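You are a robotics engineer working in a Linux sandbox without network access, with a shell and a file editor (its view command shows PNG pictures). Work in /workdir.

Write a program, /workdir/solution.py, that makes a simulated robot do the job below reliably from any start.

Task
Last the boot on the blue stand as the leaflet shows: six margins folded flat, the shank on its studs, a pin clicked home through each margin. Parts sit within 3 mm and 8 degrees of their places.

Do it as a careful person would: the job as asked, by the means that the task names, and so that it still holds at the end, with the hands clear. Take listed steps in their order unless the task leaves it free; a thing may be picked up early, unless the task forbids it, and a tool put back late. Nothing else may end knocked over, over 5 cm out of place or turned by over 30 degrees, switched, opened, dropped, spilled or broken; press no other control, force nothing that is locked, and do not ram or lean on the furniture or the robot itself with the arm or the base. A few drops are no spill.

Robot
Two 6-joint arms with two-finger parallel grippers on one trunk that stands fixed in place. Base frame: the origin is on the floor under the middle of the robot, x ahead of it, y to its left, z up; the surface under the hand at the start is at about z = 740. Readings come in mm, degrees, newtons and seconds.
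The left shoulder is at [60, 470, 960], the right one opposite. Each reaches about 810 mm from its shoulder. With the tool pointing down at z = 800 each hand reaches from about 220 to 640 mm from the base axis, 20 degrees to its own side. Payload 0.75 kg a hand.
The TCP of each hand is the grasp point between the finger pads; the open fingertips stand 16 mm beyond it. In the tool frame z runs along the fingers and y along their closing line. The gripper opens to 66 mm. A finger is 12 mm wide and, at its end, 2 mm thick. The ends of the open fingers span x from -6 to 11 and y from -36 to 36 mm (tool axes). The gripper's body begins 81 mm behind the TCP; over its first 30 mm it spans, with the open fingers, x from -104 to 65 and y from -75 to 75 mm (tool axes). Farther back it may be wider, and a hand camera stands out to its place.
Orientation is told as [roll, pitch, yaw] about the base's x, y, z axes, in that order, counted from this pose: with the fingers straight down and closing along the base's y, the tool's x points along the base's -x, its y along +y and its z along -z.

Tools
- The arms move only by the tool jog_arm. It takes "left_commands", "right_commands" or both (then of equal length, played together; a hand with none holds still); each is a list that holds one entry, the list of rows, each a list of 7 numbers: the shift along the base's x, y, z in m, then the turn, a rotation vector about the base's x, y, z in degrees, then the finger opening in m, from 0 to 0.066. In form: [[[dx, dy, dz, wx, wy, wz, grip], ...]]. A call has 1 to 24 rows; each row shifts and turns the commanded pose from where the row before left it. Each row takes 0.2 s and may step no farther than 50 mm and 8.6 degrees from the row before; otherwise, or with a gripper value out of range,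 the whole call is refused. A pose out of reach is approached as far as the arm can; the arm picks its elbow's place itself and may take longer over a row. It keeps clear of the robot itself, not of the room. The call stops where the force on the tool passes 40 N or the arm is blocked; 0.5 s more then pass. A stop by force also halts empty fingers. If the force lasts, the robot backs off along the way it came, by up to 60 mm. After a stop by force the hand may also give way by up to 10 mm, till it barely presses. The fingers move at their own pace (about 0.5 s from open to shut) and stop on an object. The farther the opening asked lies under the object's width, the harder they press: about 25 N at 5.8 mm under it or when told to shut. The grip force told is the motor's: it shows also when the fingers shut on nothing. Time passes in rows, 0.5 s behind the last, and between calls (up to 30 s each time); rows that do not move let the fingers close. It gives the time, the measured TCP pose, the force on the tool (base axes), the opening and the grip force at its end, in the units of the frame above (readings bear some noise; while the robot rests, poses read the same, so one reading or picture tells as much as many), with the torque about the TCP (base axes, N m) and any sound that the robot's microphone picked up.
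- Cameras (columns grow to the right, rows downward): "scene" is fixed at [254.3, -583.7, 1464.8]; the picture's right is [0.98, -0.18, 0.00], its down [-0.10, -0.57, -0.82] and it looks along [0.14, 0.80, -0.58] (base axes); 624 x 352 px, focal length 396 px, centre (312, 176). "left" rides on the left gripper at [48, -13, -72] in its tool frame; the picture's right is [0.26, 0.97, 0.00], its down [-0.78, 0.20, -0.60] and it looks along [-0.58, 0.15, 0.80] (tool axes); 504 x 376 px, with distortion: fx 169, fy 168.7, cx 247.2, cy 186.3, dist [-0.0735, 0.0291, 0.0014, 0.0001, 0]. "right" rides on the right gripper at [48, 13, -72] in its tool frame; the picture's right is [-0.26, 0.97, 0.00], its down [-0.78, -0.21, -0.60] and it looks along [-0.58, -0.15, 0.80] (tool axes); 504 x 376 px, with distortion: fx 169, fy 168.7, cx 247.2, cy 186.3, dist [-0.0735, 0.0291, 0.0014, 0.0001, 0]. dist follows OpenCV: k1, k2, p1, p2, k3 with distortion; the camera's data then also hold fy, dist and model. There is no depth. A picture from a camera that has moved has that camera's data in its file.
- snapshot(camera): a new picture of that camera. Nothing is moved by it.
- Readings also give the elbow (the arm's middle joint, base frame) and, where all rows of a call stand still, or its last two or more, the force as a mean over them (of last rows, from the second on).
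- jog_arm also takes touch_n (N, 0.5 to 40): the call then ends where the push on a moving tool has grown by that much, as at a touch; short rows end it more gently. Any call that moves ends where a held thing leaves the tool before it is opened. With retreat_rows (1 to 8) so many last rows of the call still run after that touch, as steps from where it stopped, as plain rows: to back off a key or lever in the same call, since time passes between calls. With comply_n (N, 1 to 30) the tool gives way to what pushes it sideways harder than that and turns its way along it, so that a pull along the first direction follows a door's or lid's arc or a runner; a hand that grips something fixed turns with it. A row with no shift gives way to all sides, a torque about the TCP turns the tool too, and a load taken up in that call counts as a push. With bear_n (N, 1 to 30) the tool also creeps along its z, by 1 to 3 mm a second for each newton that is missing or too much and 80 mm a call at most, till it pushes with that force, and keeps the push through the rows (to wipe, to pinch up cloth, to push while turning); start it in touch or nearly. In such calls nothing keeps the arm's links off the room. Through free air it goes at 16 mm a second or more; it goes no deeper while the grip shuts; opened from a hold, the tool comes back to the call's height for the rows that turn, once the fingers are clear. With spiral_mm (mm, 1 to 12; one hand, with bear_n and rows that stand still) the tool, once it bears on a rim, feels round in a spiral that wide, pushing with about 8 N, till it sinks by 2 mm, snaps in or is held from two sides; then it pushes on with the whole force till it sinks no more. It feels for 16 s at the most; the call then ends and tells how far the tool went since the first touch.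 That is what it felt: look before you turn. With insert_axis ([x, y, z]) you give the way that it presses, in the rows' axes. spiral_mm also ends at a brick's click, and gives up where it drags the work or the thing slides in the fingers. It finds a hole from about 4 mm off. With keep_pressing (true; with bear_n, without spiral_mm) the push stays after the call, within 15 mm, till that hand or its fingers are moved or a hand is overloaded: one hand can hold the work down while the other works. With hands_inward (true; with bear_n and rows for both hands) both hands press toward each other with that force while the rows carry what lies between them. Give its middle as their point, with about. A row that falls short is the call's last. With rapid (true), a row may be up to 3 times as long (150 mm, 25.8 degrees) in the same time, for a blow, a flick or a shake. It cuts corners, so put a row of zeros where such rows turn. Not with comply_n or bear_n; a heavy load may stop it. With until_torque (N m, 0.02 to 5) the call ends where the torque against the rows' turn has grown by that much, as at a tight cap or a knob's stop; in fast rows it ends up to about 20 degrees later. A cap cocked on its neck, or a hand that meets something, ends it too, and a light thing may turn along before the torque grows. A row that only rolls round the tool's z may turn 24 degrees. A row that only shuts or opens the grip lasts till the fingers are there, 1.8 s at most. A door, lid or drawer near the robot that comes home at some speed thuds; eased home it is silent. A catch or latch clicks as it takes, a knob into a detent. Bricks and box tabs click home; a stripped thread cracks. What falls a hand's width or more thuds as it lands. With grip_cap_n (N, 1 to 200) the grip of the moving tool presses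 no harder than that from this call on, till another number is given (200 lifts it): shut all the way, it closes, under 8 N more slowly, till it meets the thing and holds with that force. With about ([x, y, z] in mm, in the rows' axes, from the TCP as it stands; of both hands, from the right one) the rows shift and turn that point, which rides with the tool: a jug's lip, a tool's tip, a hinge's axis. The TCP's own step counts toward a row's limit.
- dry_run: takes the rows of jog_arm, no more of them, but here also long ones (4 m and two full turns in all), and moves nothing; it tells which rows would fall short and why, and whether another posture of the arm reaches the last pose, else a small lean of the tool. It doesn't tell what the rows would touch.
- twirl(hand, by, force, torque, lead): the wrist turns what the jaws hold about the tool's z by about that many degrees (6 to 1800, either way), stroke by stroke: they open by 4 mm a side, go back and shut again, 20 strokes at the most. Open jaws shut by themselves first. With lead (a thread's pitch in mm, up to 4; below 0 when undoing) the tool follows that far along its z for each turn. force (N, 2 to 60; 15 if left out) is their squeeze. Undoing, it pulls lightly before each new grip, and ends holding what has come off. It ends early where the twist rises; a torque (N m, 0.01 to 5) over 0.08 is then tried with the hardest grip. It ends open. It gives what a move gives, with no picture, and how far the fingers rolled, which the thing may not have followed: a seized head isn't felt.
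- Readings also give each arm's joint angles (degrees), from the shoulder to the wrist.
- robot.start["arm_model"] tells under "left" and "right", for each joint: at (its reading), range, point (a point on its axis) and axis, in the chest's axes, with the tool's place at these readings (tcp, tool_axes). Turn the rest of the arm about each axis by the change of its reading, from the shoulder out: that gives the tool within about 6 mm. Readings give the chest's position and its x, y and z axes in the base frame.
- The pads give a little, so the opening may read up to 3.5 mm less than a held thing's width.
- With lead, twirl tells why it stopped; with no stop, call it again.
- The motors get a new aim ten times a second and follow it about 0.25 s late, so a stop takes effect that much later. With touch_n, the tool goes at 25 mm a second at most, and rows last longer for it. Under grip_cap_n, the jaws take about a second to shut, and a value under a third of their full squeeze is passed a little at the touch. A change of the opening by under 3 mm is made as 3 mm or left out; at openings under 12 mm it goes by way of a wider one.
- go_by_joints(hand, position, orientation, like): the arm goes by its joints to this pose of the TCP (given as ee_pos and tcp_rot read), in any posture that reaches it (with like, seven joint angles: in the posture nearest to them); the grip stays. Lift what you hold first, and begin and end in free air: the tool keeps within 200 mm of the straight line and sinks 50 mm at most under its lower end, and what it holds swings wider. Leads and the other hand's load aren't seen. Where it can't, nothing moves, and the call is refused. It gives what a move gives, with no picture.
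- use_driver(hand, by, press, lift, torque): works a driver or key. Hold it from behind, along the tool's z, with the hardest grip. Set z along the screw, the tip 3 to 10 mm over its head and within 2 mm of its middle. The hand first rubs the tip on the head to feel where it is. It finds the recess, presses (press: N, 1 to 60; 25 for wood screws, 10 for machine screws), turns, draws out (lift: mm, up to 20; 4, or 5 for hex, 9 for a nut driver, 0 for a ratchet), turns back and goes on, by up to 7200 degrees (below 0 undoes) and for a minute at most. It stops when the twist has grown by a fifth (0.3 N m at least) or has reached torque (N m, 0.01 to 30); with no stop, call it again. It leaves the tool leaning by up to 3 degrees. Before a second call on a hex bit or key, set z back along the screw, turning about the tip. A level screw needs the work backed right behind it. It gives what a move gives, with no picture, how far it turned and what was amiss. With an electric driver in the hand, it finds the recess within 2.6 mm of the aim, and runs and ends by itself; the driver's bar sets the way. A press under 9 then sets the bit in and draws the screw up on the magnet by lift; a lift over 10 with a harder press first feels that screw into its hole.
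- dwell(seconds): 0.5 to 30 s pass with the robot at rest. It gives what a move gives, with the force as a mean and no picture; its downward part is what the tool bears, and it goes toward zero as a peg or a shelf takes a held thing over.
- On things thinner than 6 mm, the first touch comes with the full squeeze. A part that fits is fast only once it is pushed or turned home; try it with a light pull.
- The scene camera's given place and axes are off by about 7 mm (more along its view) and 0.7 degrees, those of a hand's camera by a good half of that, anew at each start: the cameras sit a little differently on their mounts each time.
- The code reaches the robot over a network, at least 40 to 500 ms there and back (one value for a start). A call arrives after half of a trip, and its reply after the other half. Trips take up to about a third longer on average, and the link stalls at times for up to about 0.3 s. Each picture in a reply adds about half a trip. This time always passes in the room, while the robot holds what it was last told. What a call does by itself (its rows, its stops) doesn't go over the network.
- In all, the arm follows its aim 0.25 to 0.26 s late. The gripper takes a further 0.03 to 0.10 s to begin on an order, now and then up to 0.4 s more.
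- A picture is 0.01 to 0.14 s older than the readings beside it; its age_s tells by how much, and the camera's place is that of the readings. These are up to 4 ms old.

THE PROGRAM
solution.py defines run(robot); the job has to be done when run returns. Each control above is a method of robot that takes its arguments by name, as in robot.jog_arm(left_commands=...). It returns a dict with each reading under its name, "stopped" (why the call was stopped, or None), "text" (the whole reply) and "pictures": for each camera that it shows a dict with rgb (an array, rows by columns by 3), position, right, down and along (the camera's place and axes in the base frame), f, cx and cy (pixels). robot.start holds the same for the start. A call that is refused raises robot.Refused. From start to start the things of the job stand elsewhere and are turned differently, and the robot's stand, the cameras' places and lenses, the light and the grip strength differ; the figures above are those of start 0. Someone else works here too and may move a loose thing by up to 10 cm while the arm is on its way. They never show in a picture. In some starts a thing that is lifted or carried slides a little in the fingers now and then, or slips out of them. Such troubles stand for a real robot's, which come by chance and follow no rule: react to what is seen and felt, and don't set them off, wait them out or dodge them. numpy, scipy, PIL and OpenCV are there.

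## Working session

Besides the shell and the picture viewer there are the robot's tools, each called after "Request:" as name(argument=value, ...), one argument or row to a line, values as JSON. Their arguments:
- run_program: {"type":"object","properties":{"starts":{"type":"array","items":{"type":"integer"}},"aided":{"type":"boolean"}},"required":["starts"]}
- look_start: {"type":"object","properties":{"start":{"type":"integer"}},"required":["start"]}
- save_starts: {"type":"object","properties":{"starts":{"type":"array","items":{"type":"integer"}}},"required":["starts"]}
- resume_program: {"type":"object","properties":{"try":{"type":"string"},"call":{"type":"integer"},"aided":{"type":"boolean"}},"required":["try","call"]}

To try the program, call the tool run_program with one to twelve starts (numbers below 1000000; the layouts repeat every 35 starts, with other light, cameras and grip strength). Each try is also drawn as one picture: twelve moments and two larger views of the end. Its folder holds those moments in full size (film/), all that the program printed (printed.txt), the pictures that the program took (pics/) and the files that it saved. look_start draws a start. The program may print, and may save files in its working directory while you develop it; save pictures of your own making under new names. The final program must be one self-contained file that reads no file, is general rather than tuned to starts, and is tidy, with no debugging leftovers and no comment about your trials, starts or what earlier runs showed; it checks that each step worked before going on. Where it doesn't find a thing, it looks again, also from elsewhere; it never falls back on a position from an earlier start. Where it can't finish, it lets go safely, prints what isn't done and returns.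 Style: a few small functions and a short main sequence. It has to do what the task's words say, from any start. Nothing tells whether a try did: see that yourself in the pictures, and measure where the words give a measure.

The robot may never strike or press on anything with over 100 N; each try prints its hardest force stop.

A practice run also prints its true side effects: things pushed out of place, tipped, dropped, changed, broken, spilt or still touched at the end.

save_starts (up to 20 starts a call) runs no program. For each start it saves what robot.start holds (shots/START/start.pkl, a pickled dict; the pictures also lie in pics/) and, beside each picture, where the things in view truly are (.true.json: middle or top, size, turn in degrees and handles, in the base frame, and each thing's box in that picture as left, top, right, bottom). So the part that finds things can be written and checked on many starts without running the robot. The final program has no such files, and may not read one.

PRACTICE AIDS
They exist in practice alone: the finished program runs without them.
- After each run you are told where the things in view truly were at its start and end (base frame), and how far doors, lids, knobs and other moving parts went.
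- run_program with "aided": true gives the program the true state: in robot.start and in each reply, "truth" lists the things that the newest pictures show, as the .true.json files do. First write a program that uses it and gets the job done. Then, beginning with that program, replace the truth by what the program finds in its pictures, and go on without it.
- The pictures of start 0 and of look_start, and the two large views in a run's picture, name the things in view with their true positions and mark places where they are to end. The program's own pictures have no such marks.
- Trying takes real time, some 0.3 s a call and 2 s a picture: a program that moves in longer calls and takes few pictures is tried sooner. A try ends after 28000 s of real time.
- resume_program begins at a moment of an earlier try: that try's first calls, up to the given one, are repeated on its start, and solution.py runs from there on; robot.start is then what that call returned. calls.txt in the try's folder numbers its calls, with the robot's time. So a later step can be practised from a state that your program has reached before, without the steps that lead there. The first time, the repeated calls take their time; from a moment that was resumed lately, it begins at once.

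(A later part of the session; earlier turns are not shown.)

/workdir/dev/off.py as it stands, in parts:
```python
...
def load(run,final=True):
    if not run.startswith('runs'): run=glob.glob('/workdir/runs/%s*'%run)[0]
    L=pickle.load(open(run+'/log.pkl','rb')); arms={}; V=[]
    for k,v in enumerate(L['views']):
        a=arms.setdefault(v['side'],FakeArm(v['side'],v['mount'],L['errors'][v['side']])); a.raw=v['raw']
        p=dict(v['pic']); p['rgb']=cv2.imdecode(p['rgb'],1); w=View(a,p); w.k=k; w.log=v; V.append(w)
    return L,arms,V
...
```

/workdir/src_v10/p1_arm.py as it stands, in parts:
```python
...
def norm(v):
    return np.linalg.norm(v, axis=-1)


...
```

```bash
cd /workdir && cat src/p2_room.py
```

```text
# ---------------------------------------------------------------- keeping clear of things

# Balls that cover the gripper: x, y, z in the tool frame, radius, and the gap to keep.
HAND_BALLS = np.array([[-78, 0, -112, 30, 12], [-95, 0, -135, 32, 12], [-45, 0, -125, 28, 12], [0, 50, -100, 26, 12],
                       [0, -50, -100, 26, 12], [0, 0, -105, 35, 12], [46, 0, -88, 21, 12], [0, 0, -150, 35, 15]])
FINGER_BALLS = np.array([[0.8, 1, 13, 2.2, 1.5], [6, 1, 13, 2.2, 1.5], [3, 3, 4, 5, 2], [2, 8, -12, 10, 4],
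                         [0, 15, -40, 18, 8], [0, 20, -68, 23, 10]])
# Boxes: low corner, high corner, rounding. The boot, its stand and the neighbouring workplaces are told from
# the middle of the sole, toe to -y; the pin block from the middle of the shank on its rails, x along the shank.
STAND_BOXES = [([-46, -135, -66], [46, 112, 1], 20), ([-40, -10, -176], [40, 115, -40], 25),
               ([-9, -101, -176], [9, -83, -50], 9), ([-48, -150, -186], [48, 120, -167], 0),
               ([-150, -1000, -186], [150, -462, -160], 0), ([-35, -880, -186], [35, -660, -40], 0),
               ([-250, 270, -186], [300, 800, -100], 0)]
UPRIGHT_BOX = ([-42, -80, -10], [42, 80, 24], 4)
BLOCK_BOXES = [([-52, -120, -32], [52, -48, -2], 0), ([-52, -48, -32], [52, 30, -16], 0),
               ([-35, -27, -22], [-27, 27, -2], 0), ([27, -27, -22], [35, 27, -2], 0)]
# The robot's own platform, its mast and the feet of its arms, in the base frame.
BODY_BOXES = [([-400, -700, 765], [186, 700, 842], 0), ([-200, -70, 800], [70, 70, 1600], 20),
              ([-30, 380, 700], [150, 560, 1030], 80), ([-30, -560, 700], [150, -380, 1030], 80)]
PIN_BOX = ([-9, -9, -7], [9, 9, 7], 6)


class Room:
    """The two arms and what is known of the table."""

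    def __init__(self, robot):
        self.left, self.right = self.arms = Arm(robot, 'left'), Arm(robot, 'right')
        self.boot, self.block, self.shank = None, None, None
        self.block_home = None               # where the block stood, once it has been drawn nearer
        self.pins, self.pinned = [], []      # the loose pins' places, the numbers of the holes that have a pin
        self.folded, self.seated = False, False
        self.rounds, self.gatherings = 0, 0  # how often a step was begun anew, and how often a far pin was gone for
        self.tried, self.mishaps = [], []    # places where a pin was gone for, tool poses at which a grip went wrong

    def other(self, arm):
        return self.right if arm is self.left else self.left

    def obstacles(self, but=None, arm=None):
        """A function that tells how far points are from all things except the pin at `but`, and from this arm."""
        boxes = [(Pose(ORIGIN, np.eye(3)), box) for box in BODY_BOXES]
        boxes += [(self.boot, box) for box in STAND_BOXES + [UPRIGHT_BOX] * (not self.folded)] if self.boot else []
        boxes += [(self.block, box) for box in BLOCK_BOXES] if self.block else []
        pins = self.pins + [self.boot(DOTS[k] + 17 * UP) for k in self.pinned]
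        boxes += [(Pose(pin, np.eye(3)), PIN_BOX) for pin in pins if but is None or norm(pin - but) > 14]
        if arm:
            middles, radii, wanted = balls(arm, arm.q, arm.width)
            boxes += [(Pose(at, np.eye(3)), ([-r] * 3, [r] * 3, r)) for at, r in zip(middles, radii + 2 * wanted)]
        foot = max([self.boot.at[0] + 115] + [pin[0] + 45 for pin in self.pins]) if self.boot else 560
        middle = np.array([pose(np.add(low, high) / 2) for pose, (low, high, _) in boxes])
        axes = np.array([pose.axes for pose, _ in boxes])
        half = np.array([[np.subtract(high, low) / 2 - rounding] for _, (low, high, rounding) in boxes])
        rounding = np.array([box[2:] for _, box in boxes])

        def distance(points):
            height = points[:, 2] - TABLE
            leaflet = np.maximum(0.86 * (foot - points[:, 0]) + 0.51 * height, height - 270)
            out = np.abs((points - middle[:, None]) @ axes) - half
            to_boxes = norm(np.maximum(out, 0)) + np.minimum(out.max(2), 0) - rounding
            return np.vstack([height, leaflet, to_boxes]).min(0)
        return distance

    def overhang(self, point):
        """How far a point is too near the table's front edge for a thing that may fall."""
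        return max(0., self.boot.at[0] - 165 - point[0])


def balls(arm, q, opening):
    """Middles, radii and wanted gaps of the balls that cover hand and forearm."""
    tool, places, _ = chain(arm.shoulder, q)
    finger = FINGER_BALLS + [0, opening / 2, 0, 0, 0]
    table = np.vstack([finger, finger * [1, -1, 1, 1, 1], HAND_BALLS])
    forearm = np.linspace(places[3], places[2], 7)
    return np.vstack([tool(table[:, :3]), forearm]), np.r_[table[:, 3], [33] * 7], np.r_[table[:, 4], [15] * 7]


def stretch(arm, tool):
    return norm(tool([0, 0, -HAND]) - arm.shoulder)


def strain(arm, tool, distance, opening, margin=0.):
    """How awkward a tool pose is: stretched, near a joint's end or near an obstacle. inf if impossible."""
    q = joints_for(arm.shoulder, tool)
    if q is None:
        return np.inf
    middles, radii, wanted = balls(arm, q, opening)
    gaps = distance(middles) - radii
    if gaps.min() < margin - 3:
        return np.inf
    return ((max(0, stretch(arm, tool) - 520) / 25) ** 2 + (max(0, 30 - q[4]) / 8) ** 2 + (max(0, abs(q[3]) - 100) / 15) ** 2
            + ((np.maximum(0, 8 - np.minimum(q - LOW, HIGH - q)) / 3) ** 2).sum()
            + 4 * (np.maximum(0, 1 - (gaps - margin) / wanted) ** 2).sum())


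def cheapest(options, trouble):
    """The option with the lowest cost, which is its first entry."""
    best = min(options, key=lambda option: option[0], default=[np.inf])
    if best[0] == np.inf:
        raise Trouble(trouble)
    return best


def lifted(arm, q):
    """Postures over and round this one, drawn in as far as is needed, to pass things by."""
    tool = chain(arm.shoulder, q)[0]
    inward = unit((arm.shoulder - tool.at) * [1, 1, 0])
    found = [np.r_[q[0], -15, 95, q[3:]], np.r_[q[0], -15, 95, 0, 90, q[5]]]
    ways = np.array([inward, np.cross(UP, inward), UP])
    for rise, pull, aside in ((50, 0, 0), (110, 0, 0), (190, 0, 0), (20, 70, 0), (120, 90, 0), (240, 60, 0),
                              (40, 0, 40), (40, 0, -40)):
        options = (tool.moved([pull + more, aside, rise] @ ways) for more in (0, 12, 25, 50, 90))
        found += [joints_for(arm.shoulder, pose) for pose in options if stretch(arm, pose) < max(565, stretch(arm, tool))][:1]
    return [q for q in found if q is not None]


def steps(a, b):
    """Joint angles from a to b, a row's worth apart."""
    start, end = chain(ORIGIN, a)[0], chain(ORIGIN, b)[0]
    n = int(max(np.abs(b - a).max() / 6, norm(end.at - start.at) / 28, norm(rotvec(end.axes @ start.axes.T)) / 6)) + 1
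    return list(np.linspace(a, b, n + 1)[1:])


def route(arm, room, goal):
    """The cheapest clear way to these joint angles, by way of other postures where that is better."""
    distance = room.obstacles(arm=room.other(arm))
    stops = [arm.q, goal] + lifted(arm, arm.q) + lifted(arm, goal)

    def gap(q):
        middles, radii, _ = balls(arm, q, max(arm.width, arm.opening))
        load = distance((chain(arm.shoulder, q)[0] * arm.held)(arm.kind.ends)).min() - 3 if arm.held else np.inf
        return min((distance(middles) - radii).min(), load)
    least = min(5, gap(arm.q) - 3, gap(goal) - 3)

    def risk(path):
        gaps = np.array([gap(q) for q in path])
        overhang = sum(room.overhang(chain(arm.shoulder, q)[0].at) for q in path) if arm.held else 0
        return np.inf if gaps.min() < least else ((np.maximum(0, 30 - gaps) / 5) ** 2).sum() + overhang / 10
    queue, done = [(0, 0, False, (0, 0))], set()
    while queue:
        guess, cost, checked, way = heappop(queue)
        if way[-1] in done or cost == np.inf:
            continue
        if not checked:
            more = risk(steps(stops[way[-2]], stops[way[-1]]))
            heappush(queue, (guess + more, cost + more, True, way))
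        elif way[-1] == 1:
            path = [q for i, j in zip(way[1:], way[2:]) for q in steps(stops[i], stops[j])]
            before = path[-2] if len(path) > 1 else arm.q
            return path[:-1] + [before + (goal - before) * part for part in (0.55, 0.87, 1)]
        else:
            done.add(way[-1])
            for k in set(range(len(stops))) - done:
                further = cost + len(steps(stops[way[-1]], stops[k])) + 3
                heappush(queue, (further + len(steps(stops[k], goal)), further, False, way + (k,)))
    raise Trouble('the %s arm finds no clear way' % arm.side)


def drive(arm, room, tool):
    """Take the tool to a pose by a clear way, and give up when it is stopped a second time."""
    goal, stops = arm.joints(tool), 0
    for _ in range(4):
        arm.follow(route(arm, room, goal), hold=1)
        if not arm.stopped and norm(arm.tool.at - tool.at) < 15:
            return
        stops += bool(arm.stopped)
        if stops > 1:
            break
    raise Trouble('the %s arm is held up on its way' % arm.side)


def park(arm, room):
    home = Pose(arm.shoulder + [230, 0, 90], attitude(0, 0))
    if norm(arm.tool.at - home.at) > 40:
        drive(arm, room, home)


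def travel(arm, room, tool):
    """Take the tool to a pose through free air, with the other arm out of the way."""
    park(room.other(arm), room)
    drive(arm, room, tool)
```

```bash
cd /workdir && python3 dev/follow.py 051_start1074 '[535,-77,748]' 55 0 800 260; head -c 1500 runs/051_start1074/pics/756_right.json
```

```text
22
{"position": [460.6, -189.2, 944.6], "right": [-0.734, 0.666, 0.1334], "down": [0.3589, 0.2135, 0.9086], "along": [0.5766, 0.7148, -0.3958], "f": 169.0, "cx": 247.2, "cy": 186.3, "fy": 168.7, "dist": [-0.0735, 0.0291, 0.0014, 0.0001, 0], "model": "radial", "age_s": 0.1}
```

View /workdir/v/a.png

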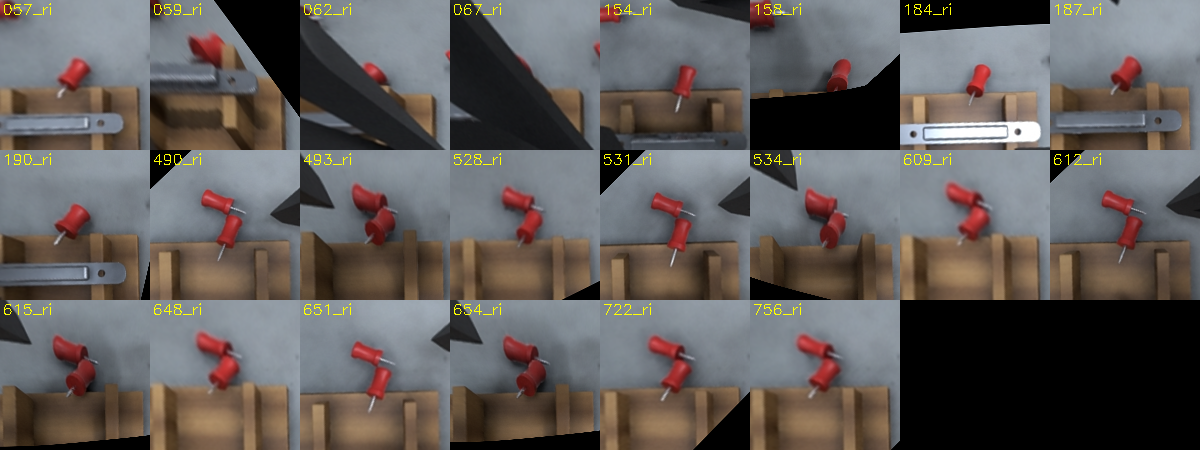

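```bash
cd /workdir && cat > dev/lastboot.py <<'E'
# the last close pictures of the sole in the given tries
import json,glob,os,sys,cv2,numpy as np
rows=[]
for arg in sys.argv[1:]:
    run,P=arg.split(':'); P=np.array(eval(P),float); ims=[]
    for f in sorted(glob.glob('/workdir/runs/%s/pics/*left.json'%run),key=lambda f:-int(os.path.basename(f).split('_')[0])):
        j=json.load(open(f)); R=np.array([j['right'],j['down'],j['along']]); l=R@(P-j['position'])
        if 100<np.linalg.norm(l)<200 and abs(l[0])<50 and l[2]>80:
            im=cv2.imread(f[:-5]+'.png')[40:280,100:400]; im=cv2.resize(im,None,fx=1.4,fy=1.4,interpolation=cv2.INTER_CUBIC)
            cv2.putText(im,run+' '+os.path.basename(f)[:-10],(2,14),0,.5,(0,255,255),1); ims.append(im)
        if len(ims)==3: break
    rows.append(np.hstack(ims))
cv2.imwrite('/workdir/v/b.png',np.vstack(rows))
E
python3 dev/lastboot.py 051_start1067:[513,224,916] 051_start1069:[513,224,916]; cat src/p1_arm.py; cat src/t2.py; cat mk.sh
```

```text
"""Last the boot: fold six margins, set the shank on its studs, click six pins home.

Lengths are in mm, angles in degrees, forces in N. The arms first calibrate themselves with their hand cameras;
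everything is then looked at again just before it is touched. The left hand works on the boot, and the right hand
lays within its reach what lies too far off. The main sequence is run(), at the end.
"""
from collections import namedtuple
from heapq import heappop, heappush
from itertools import combinations, product

import cv2
import numpy as np
from scipy import linalg, ndimage, optimize

RAD = np.pi / 180
ORIGIN, UP = np.zeros(3), np.array([0, 0, 1.])
# Heights: of the table, of a pin in the block's tray, of the shank on its rails and of the insole.
TABLE, TRAY, RAILS, SOLE = 740., 752., 762., 916.


class Trouble(Exception):
    """A step did not come off."""


# ---------------------------------------------------------------- geometry

def rx(a):
    c, s = np.cos(a * RAD), np.sin(a * RAD)
    return np.array([[1, 0, 0], [0, c, -s], [0, s, c]])


def ry(a):
    c, s = np.cos(a * RAD), np.sin(a * RAD)
    return np.array([[c, 0, s], [0, 1, 0], [-s, 0, c]])


def rz(a):
    c, s = np.cos(a * RAD), np.sin(a * RAD)
    return np.array([[c, -s, 0], [s, c, 0], [0, 0, 1]])


def turn(vector):
    return cv2.Rodrigues(np.asarray(vector, float) * RAD)[0]


def rotvec(R):
    return cv2.Rodrigues(R)[0].ravel() / RAD


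def norm(v):
    return np.linalg.norm(v, axis=-1)


def unit(v):
    return np.asarray(v, float) / norm(v)[..., None]


def bearing(v):
    return np.arctan2(v[1], v[0]) / RAD


def attitude(heading, tilt):
    """Tool axes with a level closing line; tilt > 0 leans the fingertips ahead, camera side low."""
    return rz(heading) @ ry(-tilt) @ np.diag([-1., 1., -1.])


class Pose(namedtuple('Pose', 'at axes')):
    """A place and three axes (the columns). A part's first axis runs along it, a pin's to its point."""

    def __call__(self, local):
        return self.at + np.asarray(local, float) @ self.axes.T

    def __mul__(self, other):
        return Pose(self(other.at), self.axes @ other.axes)

    def inverse(self):
        return Pose(-self.at @ self.axes, self.axes.T)

    def moved(self, shift):
        return Pose(self.at + shift, self.axes)


# ---------------------------------------------------------------- the arms

SHOULDER = {'left': np.array([60, 470, 960.]), 'right': np.array([60, -470, 960.])}
UPPER, BEND, FORE, HAND = 305.94, 11.31, 300., 199.8
FLANGE = np.array([[0, 0, 1.], [0, 1, 0], [-1, 0, 0]])
LOW, HIGH = np.array([[-170, -100, 8, -160, 8, -168.], [170, 70, 150, 160, 120, 168.]])
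SOFT = np.array([0.5, 0.26, 0.15, 1., 0.3, 1.])      # degrees that each joint gives per N m
TIP = np.array([3.4, 0, 16.])                        # middle of the fingers' ends, tool frame
TIP_EDGE = np.array([4.9, 0, 0])                     # from there to a fingertip's corner


def chain(shoulder, q):
    """The tool's pose, and a point and the direction of each joint's axis."""
    waist = rz(q[0])
    forearm = waist @ ry(q[1] + q[2] - 90)
    rolled = forearm @ rx(q[3])
    axes = rolled @ ry(q[4]) @ rx(q[5]) @ FLANGE
    elbow = shoulder + UPPER * (waist @ ry(q[1] + BEND))[:, 2]
    wrist = elbow + FORE * forearm[:, 0]
    return (Pose(wrist + HAND * axes[:, 2], axes), np.array([shoulder, shoulder, elbow, wrist, wrist, wrist]),
            np.array([UP, waist[:, 1], waist[:, 1], forearm[:, 0], rolled[:, 1], axes[:, 2]]))


def jacobian(q, point=(0, 0, 0)):
    tool, places, axes = chain(ORIGIN, q)
    return np.vstack([np.cross(axes, tool(point) - places).T * RAD, axes.T])


def joints_for(shoulder, tool):
    """Joint angles for a tool pose; None if it is out of reach."""
    w = tool([0, 0, -HAND]) - shoulder
    d = norm(w)
    if not 120 < d < UPPER + FORE - 6:
        return None
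    waist = bearing(w)
    upper = (np.arctan2(norm(w[:2]), w[2]) - np.arccos((UPPER**2 + d**2 - FORE**2) / (2 * UPPER * d))) / RAD - BEND
    elbow = np.arccos((d**2 - UPPER**2 - FORE**2) / (2 * UPPER * FORE)) / RAD + BEND
    M = (rz(waist) @ ry(upper + elbow - 90)).T @ tool.axes @ FLANGE.T
    q = np.array([waist, upper, elbow, bearing([-M[2, 0], M[1, 0]]),
                  np.arccos(np.clip(M[0, 0], -1, 1)) / RAD, bearing([M[0, 2], M[0, 1]])])
    return q if (q > LOW).all() and (q < HIGH).all() else None


def slack(q):
    """How far each joint's aim lies from where it rests, and its play in friction to either side."""
    tool, places, _ = chain(ORIGIN, q)
    load = 9.81e-3 * norm((0.74 * places[2] + 1.21 * places[3] + 76 * tool.axes[:, 2])[:2])
    return (np.array([0, -0.05 - 0.13 * load, -0.1, 0, 0, 0]),
            np.array([0.13, 0.5 + 0.08 * load, 0.45, 0.17, 0.24, 0.13]))


def corner(tool):
    """The lower corner of the fingers' ends, tool frame."""
    return TIP - np.sign(tool.axes[2, 0]) * TIP_EDGE


def placed(point, at, axes):
    """The tool pose with these axes that has this point of the tool at that place."""
    return Pose(at - axes @ point, axes)


class Arm:
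    """One arm. `error` is its calibration: joint offsets, the camera's shift and turn, the shoulder's shift."""

    def __init__(self, robot, side):
        self.robot, self.side = robot, side
        self.error, self.opening, self.way = np.zeros(15), 66., np.zeros(6)
        self.kind, self.held = None, None        # what it carries, and that part's pose in the tool frame
        self.clicked, self.greys = False, []     # whether its pin has clicked, the middle colours of its pictures
        self.read(robot.start)
        self.aim = self.raw + slack(self.raw)[0]
        picture = robot.start['pictures'][side]
        U, _, V = np.linalg.svd(np.array([picture['right'], picture['down'], picture['along']]).T)
        self.mount = Pose(np.array([48.4, -12.6 if side == 'left' else 12.6, -72.4]), self.tool.axes.T @ U @ V)

    @property
    def q(self):
        return self.raw + self.error[:6]

    @property
    def shoulder(self):
        return SHOULDER[self.side] + self.error[12:]

    @property
    def tool(self):
        return chain(self.shoulder, self.q)[0]

    def read(self, reply):
        side = self.side
        q = np.delete(reply[side + '_joint angles'], 2) * ([-1, 1, 1, -1, 1, -1] if side == 'left' else 1)
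        tool, J = chain(SHOULDER[side], q)[0], jacobian(q)
        roll, pitch, yaw = reply[side + '_tcp_rot']
        axes = rz(yaw) @ ry(pitch) @ rx(roll) @ attitude(0, 0)
        miss = np.r_[reply[side + '_ee_pos'] - tool.at, rotvec(axes @ tool.axes.T)]
        self.raw = q + np.linalg.solve(J.T @ J + np.eye(6), J.T @ miss)
        self.width = reply[side + '_gripper_width']
        text = reply.get('text', '')
        self.stopped = reply.get('stopped') or 'out of reach' in text
        self.clicked |= 'heard: snap' in text

    def send(self, aims, hold=0):
        """Lead the motors through these joint aims, then stand still for some rows."""
        rows, last = [], chain(ORIGIN, self.aim)[0]
        for aim in aims:
            tool = chain(ORIGIN, aim)[0]
            shift, spin = tool.at - last.at, rotvec(tool.axes @ last.axes.T)
            n = int(max(norm(shift) / 48, norm(spin) / 8.3)) + 1
            rows += [[*map(float, shift / n / 1000), *map(float, spin / n), self.opening / 1000]] * n
            last, self.aim = tool, aim
        rows += [[0.] * 6 + [self.opening / 1000]] * hold
        for first in range(0, len(rows), 24):
            self.read(self.robot.jog_arm(**{self.side + '_commands': [rows[first:first + 24]]}))
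            if self.stopped:
                self.aim = self.raw.copy()
                return

    def follow(self, path, hold=0, touching=False):
        """Go through these joint angles, aiming ahead of each joint by its sag and friction."""
        before, reached, aim, aims = self.q, self.q, self.aim, []
        for q in path:
            sag, play = slack(q)
            moves = np.abs(q - reached) > 0.05
            self.way = np.where(moves, np.sign(q - reached), self.way)
            reached = np.where(moves, q, reached)
            aim = np.where(moves, q - self.error[:6] + sag + self.way * play, aim)
            aims.append(aim)
        self.send(aims, hold)
        if not touching and not self.stopped:
            sag, play = slack(self.q)
            lead = self.aim - self.raw - sag
            usual = np.where(np.abs(self.q - before) > 0.15, self.way * play, lead.clip(-play, play))
            self.aim = self.aim - 0.7 * (lead - usual)

    def joints(self, tool):
        q = joints_for(self.shoulder, tool)
        if q is None:
            raise Trouble('the %s arm does not reach that far' % self.side)
        return q

    def glide(self, goal, step=6., touching=False):
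        """Go to a tool pose along a straight line. A stretched arm's friction may stop it on the way."""
        for _ in range(3):
            start = self.tool.at
            n = int(norm(goal.at - start) / step) + 1
            self.follow([self.joints(Pose(start + (goal.at - start) * k / n, goal.axes)) for k in range(1, n + 1)],
                        touching=touching)
            if touching or not self.stopped:
                return
        raise Trouble('the %s hand is held up' % self.side)

    def nudge(self, point, at, touching=False):
        """Bring a point of the tool a few mm on, sparing the stiff joints a change of direction."""
        J, miss = jacobian(self.q, point)[:3], at - self.tool(point)
        ease = np.array([1, 0.15, 0.5, 1.5, 2, 0.3])
        for _ in range(2):
            step = ease * (J.T @ np.linalg.solve(J @ np.diag(ease) @ J.T + 0.02 * np.eye(3), miss))
            ease = ease * np.where(step * self.way < 0, [0.6, 0.05, 0.2, 0.7, 0.6, 1], 1)
        self.follow([self.q + step], touching=touching)

    def settle(self, goal, point=TIP, within=0.5):
        """Bring a point of the tool to where it is in the goal pose, in free air. Asks less with each try."""
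        q, stops = self.joints(goal), 0
        for count in range(10):
            miss, askew = norm(goal(point) - self.tool(point)), norm(rotvec(goal.axes @ self.tool.axes.T))
            if miss > 4 or askew > 1.6:
                self.follow([q])
            elif miss > within + 0.025 * count ** 2:
                self.nudge(point, goal(point))
            else:
                return
            stops += bool(self.stopped)
            if stops > 1:
                raise Trouble('the %s hand is held up' % self.side)

    def press(self, force, point, ahead=0.5, aside=ORIGIN):
        """Push with a point of the tool, shift it by `aside`, and go on by `ahead` if what it touches gives way."""
        J = jacobian(self.q, point)
        sag, play = slack(self.q)
        along, across = np.linalg.solve(J.T @ J + 1e-3 * np.eye(6), J[:3].T @ np.c_[unit(force), aside]).T
        self.way = np.sign(along + across)
        aim = self.raw + sag + ((along + across) / 0.03).clip(-1, 1) * play + along * ahead + across
        aim += SOFT * (J[:3].T @ force) / RAD / 1000
        self.send([(self.aim + aim) / 2, aim], hold=1)

    def touch(self, point, force=6.):
        """Let a point of the tool sink till it rests on something, at most a little past the table. Gives its height there."""
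        for _ in range(6):
            height = self.tool(point)[2]
            self.press(-force * UP, point, ahead=1.)
            if not TABLE - 7 < self.tool(point)[2] < height - 0.4:
                break
        return self.tool(point)[2]

    def relax(self):
        self.send([self.raw + slack(self.raw)[0]], hold=1)

    def rise(self, height=30):
        """Ease off and go straight up."""
        self.relax()
        self.glide(self.tool.moved(height * UP), step=min(12, height / 2))

    def grip(self, opening):
        if opening != self.opening:
            self.opening = float(opening)
            self.send([], hold=3)

    def snap(self):
        return View(self, self.robot.snapshot(camera=self.side)['pictures'][self.side])


def traced(name, show):
    f = globals()[name]
    @functools.wraps(f)
    def g(*a, **k):
        try: r = f(*a, **k)
        except Trouble as e:
            if not hasattr(e, 'told'): note('  TROUBLE in', name, e)
            e.told = 1; raise
        t = show(r, *a, **k)
        if t is not None: note(name, t)
        return r
    globals()[name] = g; return g
def ps(p): return '%s y%.0f e%.0f' % (p.at.round(1), bearing(p.axes[:, 0]), np.arcsin(np.clip(p.axes[2, 0], -1, 1)) / RAD)
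def truth(word, at):
    T = [t for t in STATE['truth'] or [] if word in t['name']]
    if not T: return ''
    t = min(T, key=lambda t: norm(t['centre'] - at)); return 'TRUE %s y%s t%s' % (t['centre'], t['yaw'], t['tilt'])
def att(t): return 'h%.0f t%.0f' % (bearing(np.cross(t.axes[:, 1], UP)), np.arcsin(np.clip(-t.axes[2, 0], -1, 1)) / RAD)
def vk(): return 'v%d' % (len(LOG['views']) - 1)
traced('calibrate', lambda r, room: '%s %s boot %s' % (room.left.error, room.right.error, ps(room.boot)))
traced('survey', lambda r, room, views: '%s shank %s block %s pins %s' % (vk(), ps(room.shank), room.block and ps(room.block), np.array(room.pins).round().tolist()))
traced('fold', lambda r, room, k: None if r else '%d NOT LOW' % k)
traced('covered', lambda r, room, v, k: None if r else '%d NOT COVERED' % k)
traced('fold_side', lambda r, room, m: '%s %s' % (vk(), [t['now'] for t in STATE['truth'] or [] if 'now' in t]))
traced('fit_pin', lambda r, blobs, at: None if r[1] < 0.7 else 'miss %.2f %s' % (r[1], ps(r[0])))
_bs = best_shank
def best_shank(views, *a, **k):
    r = _bs(views, *a, **k); note('  best_shank', len(views), '%.2f' % r[0], ps(r[1])); return r
_sh = shaft
def shaft(v, p): r = _sh(v, p); STATE.setdefault('sh', []).append(round(float(r), 2)); return r
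def pop(k): return STATE.pop(k, None)
traced('locate_pin', lambda r, room, at: '%s %s shaft %s %s' % (vk(), ps(r), pop('sh'), truth('lasting pin', r.at)))
traced('locate_shank', lambda r, room, s: '%s %s %s' % (vk(), ps(r), truth('shank', r.at)))
traced('spot_pin', lambda r, v, p, ax: '%s by %s %s' % (vk(), ((r.at - p.at) @ p.axes).round(1), '' if not v.arm.held else 'at %s %s' % (r(np.array([6., 0, 0])).round(1), truth('lasting pin', r.at))))
traced('spot_shank', lambda r, v, p, ax: '%s by %s' % (vk(), ((r.at - p.at) @ p.axes).round(1)))
PIN = PIN._replace(spot=spot_pin); SHANK = SHANK._replace(spot=spot_shank, locate=locate_shank)
traced('take', lambda r, arm, room, kind, part, tool: 'NOT HELD %s %s' % (arm.side, att(tool)) if not r else '%s %s w%.1f held %s a%.0f %s' % (arm.side, att(tool), arm.width, arm.held.at.round(1), lean(arm.held), truth(kind.name.replace('pin', 'lasting pin'), arm.tool.at)))
traced('lay_down', lambda r, arm, room: '%s %s %s' % (arm.side, att(arm.tool), ps(r)))
traced('cheapest', lambda r, o, t: None if r[0] < 12 else 'cost %.1f (%s)' % (r[0], t))
traced('stud_shows', lambda r, v, at: 'v%d %s' % (v.k, r))
traced('shank_sinks', lambda r, arm, p, z: '%s %.1f at %s' % (r, arm.tool(p)[2] - z, (arm.tool(p) - ROOM[0].boot(SEAT))[:2].round(1)))
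_press, _touch = Arm.press, Arm.touch
def press(s, force, point, ahead=0.5, aside=ORIGIN): _press(s, force, point, ahead, aside); STATE.setdefault('pr', []).append((round(float(-force[2])), s.tool(point)[2]))
def touch(s, point, force=6.):
    pop('pr'); r = _touch(s, point, force); note('  touch', s.side, [round(float(z), 1) for _, z in pop('pr')]); return r
Arm.press, Arm.touch = press, touch
_ps = pin_sinks
def pin_sinks(arm, p, z):
    pop('pr'); h = ROOM[0].boot(DOTS[next_hole(ROOM[0])]); a = arm.tool(p) - h; r = _ps(arm, p, z); note('  depth', round(float(arm.tool(arm.held(PIN.ends[1]))[2] - z), 1))
    note('pin_sinks', r, att(arm.tool), 'from', a[:2].round(1), 'to', (arm.tool(p) - h)[:2].round(1), ' '.join('%d:%.1f' % (f, y - z) for f, y in pop('pr'))); return r
traced('rake', lambda r, room, pin: str(pin.round()))
for n in ('set_pin', 'gather', 'set_shank', 'look_round', 'free_hands'): traced(n, lambda *a, **k: None)
ROOM = []
_room = Room.__init__
def room_init(s, robot): _room(s, robot); ROOM.append(s)
Room.__init__ = room_init
_tri = triangulate
def triangulate(views):
    r = _tri(views)
    if len(ROOM[0].pinned) == 6: note('final', np.array([ROOM[0].boot.inverse()(p) for p in r if p[2] > 900]).round(1).tolist())
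    return r
_run = run
def main(robot):
    _run(robot); room = ROOM[0]; LOG['boot'] = tuple(room.boot)
    note('DONE' if len(room.pinned) == 6 else 'NOT DONE')
run = guard(main)
traced('hold_block', lambda r, arm, room, pin: '%s %s lever %.2f at %s F %s' % (arm.side, att(arm.tool), leverage(room, arm.tool(TIP), pin), arm.tool(TIP).round(1), STATE['force']))
traced('pull_out', lambda r, arm, room, pin: '%s open %.0f %s' % (ps(r), arm.opening, ' '.join('%d:%.1f' % (-f, y - pin.at[2]) for f, y in pop('pr') or [])))
traced('shift_block', lambda r, room, way: '%s tip %s' % (att(room.right.tool), room.right.tool(TIP).round(1)))


_push = push_straight
def push_straight(arm, point, axis, force):
    _push(arm, point, axis, force); STATE.setdefault('pu', []).append((force, arm.tool(point), STATE['force'][2]))
_click_in = click_in
def click_in(arm, point, axis, least, floor=-np.inf):
    pop('pu'); a = arm.tool(point) - axis; r = _click_in(arm, point, axis, least, floor); h = ROOM[0].boot(DOTS[next_hole(ROOM[0])]); t = ''
    if not arm.held or not r:
        rep = arm.robot.r.snapshot(camera='left'); T = [t for t in rep.get('truth') or [] if 'lasting pin' in t['name'] and norm(t['centre'][:2] - h[:2]) < 14]
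        t = T and 'TRUE z%s t%s' % (T[0]['centre'][2], T[0]['tilt'])
    note('click_in', 'grip' if arm.held else 'tip', r, 'CLICK' if arm.clicked else 'SILENT', t, 'from', a.round(1), ' '.join('%d:%.1f,%.1f,%.1f' % (f, *(p - axis)) for f, p, _ in pop('pu')))
    return r
traced('caught', lambda r, arm: '%s at %s' % (r, (arm.tool(arm.held.at) - ROOM[0].boot(SEAT)).round(1)))
traced('boot_in', lambda r, v, m: '%.2f %s' % (r[0], ps(r[1])))
#!/bin/sh
cd /workdir && cat src/p[0-9]*.py > src/lib.py && cat src/lib.py src/dbg.py "$@" > solution.py && python -c "import ast;ast.parse(open('solution.py').read())"
```

View /workdir/v/b.png

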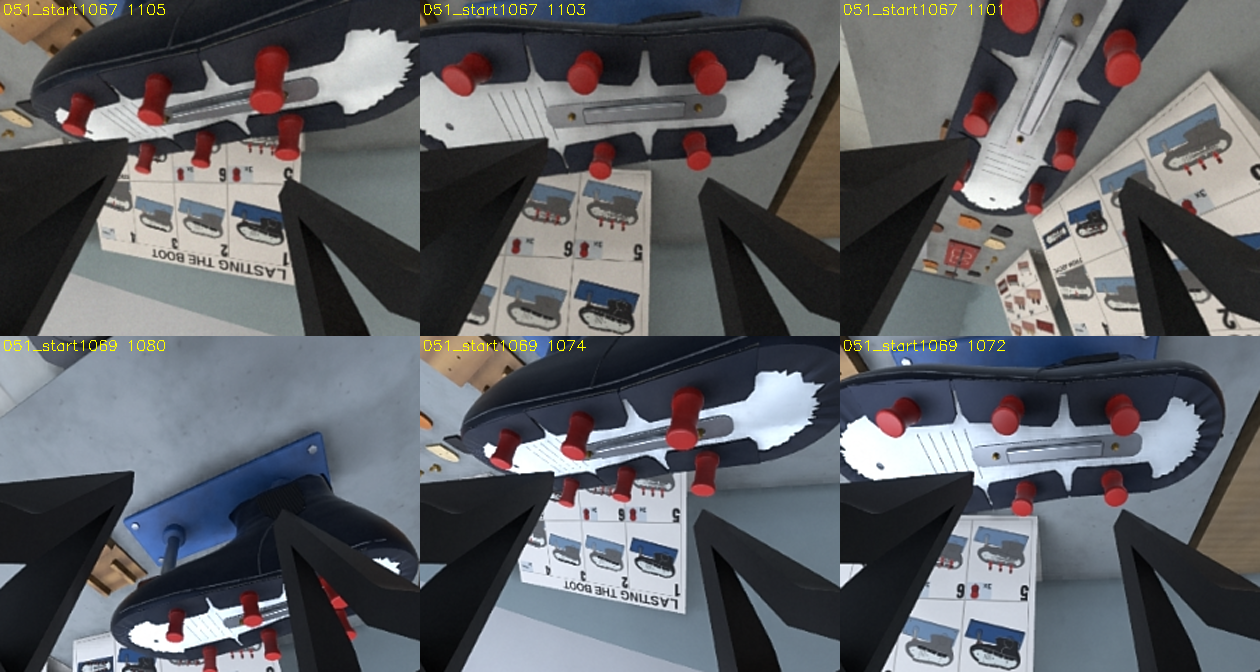

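```bash
cd /workdir && cat src/dbg.py; cat dev/off.py; cat dev/fake.py; cat dev/ed.py; cat dev/sum.sh; ls src dev; cat src/p4_cal.py
```

```text
# ---- development harness (not part of the final program)
import pickle, time, signal, traceback, functools
np.set_printoptions(precision=2, suppress=True, linewidth=190)
LOG = dict(views=[], moves=[], notes=[], start=None)
STATE = dict(truth=None, clock=0., calls=0, t0=time.time(), arms={})
def note(*a): print('[%d %.0fs]' % (STATE['calls'], STATE['clock']), *a)
class Spy:
    def __init__(s, robot): s.r = robot; s.start = robot.start; s.Refused = robot.Refused
    def jog_arm(s, **kw):
        r = s.r.jog_arm(**kw); STATE['calls'] += 1; STATE['clock'] = r['clock']; side = list(kw)[0].split('_')[0]
        extra = [k for k in r['text'].split('\n') if k.split(':')[0].split('_')[0].split(' ')[0] not in ('clock', 'left', 'right', 'chest', 'stops') or 'short' in k]
        if extra: note('TEXT', str(extra)[:260])
        STATE['force'] = r[side + '_wrist_force']; STATE['reply'] = r
        return r
    def snapshot(s, camera):
        r = s.r.snapshot(camera=camera); STATE['calls'] += 1; STATE['truth'] = r.get('truth'); STATE['pic'] = r['pictures'][camera]; return r
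_read, _snap, _init = Arm.read, Arm.snap, Arm.__init__
def init(s, robot, side): _init(s, robot, side); STATE['arms'][side] = s
def read(s, r):
    _read(s, r)
    if hasattr(s, 'aim'): LOG['moves'].append(dict(side=s.side, call=STATE['calls'], aim=s.aim.copy(), raw=s.raw.copy(), error=s.error.copy(), force=np.array(r[s.side + '_wrist_force']), torque=np.array(r[s.side + '_wrist_torque']), width=s.width, opening=s.opening, way=s.way.copy()))
def snap(s):
    v = _snap(s); import sys; v.k = len(LOG['views']); f = sys._getframe(1)
    pic = dict(STATE['pic']); pic['rgb'] = cv2.imencode('.png', np.ascontiguousarray(pic['rgb']))[1]
    LOG['views'].append(dict(side=s.side, call=STATE['calls'], raw=s.raw.copy(), error=s.error.copy(), mount=tuple(s.mount), pic=pic, truth=STATE['truth'], width=s.width, by=f.f_code.co_name + '<' + f.f_back.f_code.co_name))
    return v
Arm.read, Arm.snap, Arm.__init__ = read, snap, init
def guard(main):
    def run(robot):
        def bang(*a): raise KeyboardInterrupt('watchdog')
        signal.signal(signal.SIGALRM, bang); signal.alarm(3000)
        LOG['start'] = robot.start.get('truth')
        try: main(Spy(robot))
        except BaseException: print(traceback.format_exc())
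        note('END real %.0f s, cpu %.0f s, %d pictures' % (time.time() - STATE['t0'], time.process_time(), len(LOG['views'])))
        LOG['errors'] = {k: a.error for k, a in STATE['arms'].items()}
        pickle.dump(LOG, open('log.pkl', 'wb')); print(' ' * 1900)
    return run
# offline helpers: rebuild views from a try's log
import sys,pickle,glob; sys.path.insert(0,'/workdir/src')
from lib import *
import lib
np.set_printoptions(precision=2, suppress=True, linewidth=190)
class FakeArm:
    def __init__(s,side,mount,error): s.side,s.mount,s.error=side,Pose(*mount),np.r_[error,np.zeros(15-len(error))]; s.raw=np.zeros(6); s.greys=[]
def load(run,final=True):
    if not run.startswith('runs'): run=glob.glob('/workdir/runs/%s*'%run)[0]
    L=pickle.load(open(run+'/log.pkl','rb')); arms={}; V=[]
    for k,v in enumerate(L['views']):
        a=arms.setdefault(v['side'],FakeArm(v['side'],v['mount'],L['errors'][v['side']])); a.raw=v['raw']
        p=dict(v['pic']); p['rgb']=cv2.imdecode(p['rgb'],1); w=View(a,p); w.k=k; w.log=v; V.append(w)
    return L,arms,V
def sheet(ims,cols,out='/workdir/v/a.png',scale=1):
    ims=[cv2.resize(np.clip(i,0,255).astype(np.uint8),None,fx=scale,fy=scale,interpolation=cv2.INTER_CUBIC if scale>1 else cv2.INTER_AREA) for i in ims]
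    h=max(i.shape[0] for i in ims); w=max(i.shape[1] for i in ims); M=np.zeros((-(-len(ims)//cols)*h,cols*w,3),np.uint8)
    for k,i in enumerate(ims): M[k//cols*h:k//cols*h+i.shape[0],k%cols*w:k%cols*w+i.shape[1]]=i
    cv2.imwrite(out,M[...,::-1])
def tag(v,t=None):
    im=v.rgb.clip(0,255).astype(np.uint8); cv2.putText(im,str(v.k if t is None else t),(4,22),0,.7,(255,255,0),2); return im
from off import *
class FA(Arm):
    def __init__(s,side):
        s.side=side; s.error=np.zeros(15); s.width=s.opening=66.; s.held=s.kind=None
        s.raw=joints_for(SHOULDER[side],Pose(SHOULDER[side]+[230,0,90],attitude(0,0))); s.mount=Pose(np.array([48.4,-12.6 if side=='left' else 12.6,-72.4]),np.eye(3))
def fake(boot,block,yaw,pins):
    r=Room.__new__(Room); r.left,r.right=r.arms=FA('left'),FA('right')
    r.boot=Pose(np.array([*boot,SOLE],float),np.eye(3)); r.block=Pose(np.array([*block,RAILS],float),rz(yaw)); r.shank=r.block
    r.pins=[np.array(p,float) for p in pins]; r.pinned=[]; r.folded=r.seated=True; r.mishaps=[]; r.tried=[]; r.block_home=None; r.rounds=r.gatherings=0
    return r
def sub(f,a,b):
    f='/workdir/src/'+f; s=open(f).read(); assert s.count(a)==1,(f,a,s.count(a)); open(f,'w').write(s.replace(a,b))
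def func(f,name,new):
    "replace a top-level function"
    import re
    f='/workdir/src/'+f; s=open(f).read(); m=re.search(r'^def %s\(.*?(?=\n\n\n|\Z)'%name,s,re.S|re.M); assert m,name
    open(f,'w').write(s[:m.start()]+new.strip('\n')+s[m.end():]+('\n\n\n' if m.end()==len(s) else ''))
#!/bin/sh
# compact digest of tries
for r in /workdir/runs/$1*; do echo "== $r"; grep '^\[' $r/printed.txt | grep 'TROUBLE\|TEXT\|cost\|_sinks False\|shank_sinks\|DONE\|END\|NOT\|press_on\|miss' | grep -v 'heard: snap' | sed 's/ (the readings are.*//; s/, approached as far as the arm can//' | cut -c1-150; done
dev:
V.pkl
a10.py
a11.py
a12.py
a13.py
a14.py
a2.py
a3.py
a3b.py
a4.py
a5.py
a6.py
a7.py
a8.py
a9.py
b1.py
b10.py
b11.py
b2.py
b3.py
b4.py
b5.py
b6.py
b7.py
b8.py
b9.py
c1.py
cam.py
core.py
crop.py
dry.py
e1.py
e10.py
e2.py
e3.py
e4.py
e5.py
e6.py
e7.py
e8.py
e9.py
e_a.py
e_b.py
e_c.py
e_d.py
ed.py
ex.py
ex2.py
ex3.py
fake.py
follow.py
g1.py
g2.py
g3.py
g4.py
g5.py
g6.py
g7.py
g8.py
kin.py
lastboot.py
lay.py
m1.py
m2.py
m3.py
mont.py
off.py
plot.py
r1.py
r10.py
r11.py
r12.py
r13.py
r14.py
r15.py
r16.py
r17.py
r18.py
r19.py
r2.py
r20.py
r21.py
r22.py
r23.py
r24.py
r25.py
r26.py
r27.py
r3.py
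r4.py
r5.py
r6.py
r7.py
r8.py
r9.py
s1.py
s2.py
s3.py
s4.py
sh.py
sum.sh
track.py
xlib.py

src:
dbg.py
lib.py
p1_arm.py
p2_room.py
p3_see.py
p4_cal.py
p5_find.py
p6_handle.py
p7_job.py
t1.py
t2.py
t3.py
t4.py
t5.py
t6.py
# ---------------------------------------------------------------- calibration

def pair_up(seen, mean, cov):
    """The likeliest pairs of seen and expected points, whose errors hang together by `cov`, and their log odds."""
    marks = np.arange(len(mean))

    def odds(mean, cov):
        own = cov.reshape(len(mean), 2, -1, 2)[marks, :, marks]
        miss = seen[:, None] - mean
        return -np.einsum('smi,mij,smj->sm', miss, np.linalg.inv(own), miss) / 2 - np.log(150 * np.sqrt(np.linalg.det(own)))

    def grown(i, j, mean, cov):
        total, pairs, gains = 0, [], odds(mean, cov)
        while not pairs or gains[i, j] > -2:
            total, pairs, own = total + gains[i, j], pairs + [(i, j)], slice(2 * j, 2 * j + 2)
            pull = cov[:, own] @ np.linalg.inv(cov[own, own])
            mean, cov = mean + (pull @ (seen[i] - mean[j])).reshape(-1, 2), cov - 0.9999 * pull @ cov[own]
            gains = odds(mean, cov)
            gains[[i for i, _ in pairs]] = gains[:, [j for _, j in pairs]] = -np.inf
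            i, j = np.unravel_index(gains.argmax(), gains.shape)
        return total, pairs
    return max((grown(i, j, mean, cov) for i, j in np.argwhere(odds(mean, cov) > -8)), default=(0, []))


class Calibration:
    """Fits the arms' errors, the boot's pose and the pins' places to all that the cameras saw of them."""
    SPREAD = [2.5, 1.5, 1.5, 2.5, 2.5, 2.5, 5, 5, 6, 0.5, 0.5, 0.5, 4, 4, 3]

    def __init__(self, room):
        self.room, self.sightings = room, []
        self.guess = self.x = np.r_[np.zeros(30), room.boot.at[:2], bearing(room.boot.axes[:, 0])]
        self.spread = np.r_[self.SPREAD, self.SPREAD, 20, 20, 5]
        self.cov = np.diag(self.spread ** 2)

    def add_pins(self, pins):
        for x, y, _ in pins:
            self.guess, self.x = np.r_[self.guess, x, y, TABLE + 6.2], np.r_[self.x, x, y, TABLE + 6.2]
            self.spread = np.r_[self.spread, 8, 8, 1]
            self.cov = linalg.block_diag(self.cov, np.diag([9, 9, 9]))

    def expected(self, x, view, ids):
        """Where marks lie from a camera, and how vague their directions are. The insole's dots count first, then the pins."""
        marks = np.vstack([Pose(np.r_[x[30:32], SOLE], rz(x[32]))(DOTS), x[33:].reshape(-1, 3)])
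        local = view.camera(x[:15] if view.arm is self.room.left else x[15:30]).inverse()(marks[ids])
        return unit(local), 0.0012 + np.where(ids < 7, 0.05, 0.3) / norm(local)

    def misses(self, x):
        out = []
        for view, rays, ids in self.sightings:
            expected, vague = self.expected(x, view, ids)
            out += list(((expected - rays) / vague[:, None]).ravel())
        return np.r_[(x - self.guess) / self.spread, out / (1 + np.square(out) / 4) ** 0.25]

    def refit(self):
        fit = optimize.least_squares(self.misses, self.x, x_scale=self.spread, max_nfev=14, ftol=1e-3)
        room, self.x, self.cov = self.room, fit.x, np.linalg.inv(fit.jac.T @ fit.jac)
        room.left.error, room.right.error = fit.x[:30].reshape(2, 15)
        room.boot, room.pins = Pose(np.r_[fit.x[30:32], SOLE], rz(fit.x[32])), list(fit.x[33:].reshape(-1, 3))

    def loosen(self):
        """Trust the first guesses at the boot and the pins less, once pictures tie them to the left arm."""
        self.spread[30:33], self.spread[33::3], self.spread[34::3] = (40, 40, 15), 40, 40
        self.refit()

    def sight(self, view, rays, ids, least):
        """Find these marks among a picture's rays and fit anew, if the log odds reach `least`. Gives how many were found."""
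        expected, vague = self.expected(self.x, view, ids)
        slopes = optimize.approx_fprime(self.x, lambda x: self.expected(x, view, ids)[0][:, :2].ravel(), 1e-3)
        cov = 2 * slopes @ self.cov @ slopes.T + np.diag(np.repeat(vague + 0.003, 2) ** 2)
        odds, pairs = pair_up(unit(rays)[:, :2], expected[:, :2] + 9 * (expected[:, 2:] < 0), cov)
        if odds < least:
            return 0
        self.sightings.append((view, unit(rays)[[i for i, _ in pairs]], ids[[j for _, j in pairs]]))
        self.refit()
        return len(pairs)

    def sight_dots(self, view):
        return self.sight(view, dark_dots(view), np.arange(len(DOTS)), 8)

    def sight_pins(self, view):
        rays = [blob.ray for blob in red_blobs(view) if pin_sized(blob, view.on_level(blob.ray[None], TABLE + 8)[0])]
        return self.sight(view, np.reshape(rays, (-1, 3)), len(DOTS) + np.arange(len(self.x) // 3 - 11), 2)


def boot_in(view, middle):
    """The score and the rough pose of a white insole in a dark upper, where one fits this picture best."""
    cells, grid = level_grid(ORIGIN, (60, 150), 3.), level_grid(middle, (190, 360), 3.)
    grey, options = view.colours(grid).mean(2), []
    for yaw in range(-24, 25, 6):
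        x, y, _ = np.moveaxis(cells @ rz(yaw), 2, 0)
        oval = (np.abs(x) / (29 - 0.05 * y)) ** 3 + (np.abs(y + 8) / 107) ** 3
        pattern = np.where(oval < 1, 1., np.where(oval < 3, -1., -0.2)).astype(np.float32)
        _, score, _, (column, row) = cv2.minMaxLoc(cv2.matchTemplate(grey, pattern, cv2.TM_CCOEFF_NORMED))
        options.append((score, Pose(grid[row, column] - cells[0, 0], rz(yaw))))
    return max(options, key=lambda option: option[0])


def find_boot(room):
    """The boot's rough pose. Looks from elsewhere while it shows only faintly or in part."""
    found = []
    for at, heading in (([420, 220, 1100], 0), ([400, 80, 1080], -25), ([470, 330, 1090], -10)):
        travel(room.left, room, Pose(np.array(at, float), attitude(heading, 15)))
        found.append(boot_in(room.left.snap(), np.array([470, at[1] - 30, SOLE])))
        if found[-1][0] > 0.62:
            break
    score, boot = max(found, key=lambda option: option[0])
    if score < 0.5:
        raise Trouble('the boot is not to be seen')
    return boot


def calibrate_on_boot(room):
    """Find the boot and calibrate the left arm on its insole. Begins anew if the first pictures disagree."""
    holds = [(-50, 10), (0, 0), (-100, 20), (-140, -10), (-70, 40), (-20, -20), (50, -10), (40, 30), (10, 40),
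             (-30, 30), (-90, 0), (20, 15), (-40, -10), (-110, 30)]
    for first in range(3):
        room.left.error, room.boot, good = np.zeros(15), None, 0
        room.boot = find_boot(room)
        calibration = Calibration(room)
        for count, hold in enumerate(holds[first:] + holds[:first]):
            far, margin = (165, 35) if good < 4 else (140, 12)
            good += calibration.sight_dots(look(room.left, room, room.boot([0, -10, 0]), far, held_like(*hold), margin)) > 0
            if good == 10 or count - good > 3:
                break
        if good > 7:
            return calibration
    raise Trouble('the holes in the insole are not to be seen')


def calibrate(room):
    """Calibrate the left arm on the boot, then both arms on the pins. Gives wide pictures of the table."""
    calibration = calibrate_on_boot(room)
    views = list(overviews(room.left, room))
    calibration.add_pins(loose_pins(room, views))
    if len(calibration.x) < 42:
        raise Trouble('too few pins are to be seen')
    for view in views:
        calibration.sight_pins(view)
    calibration.loosen()
    count = 0
    for view in overviews(room.right, room):
        count += calibration.sight_pins(view)
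        views.append(view)
    near = sorted(room.pins, key=lambda pin: norm(pin - [330, -200, TABLE]))[:2]
    for pin, hold in zip(near * 3, ((90, 20), (130, -10), (40, 40), (20, -20), (-30, 25), (-50, -10))):
        far, margin = (130, 25) if count > 8 else (200, 45)
        count += calibration.sight_pins(look(room.right, room, pin, far, held_like(*hold), margin))
    if count < 12:
        raise Trouble('the right camera finds too few pins to calibrate on')
    return views
```

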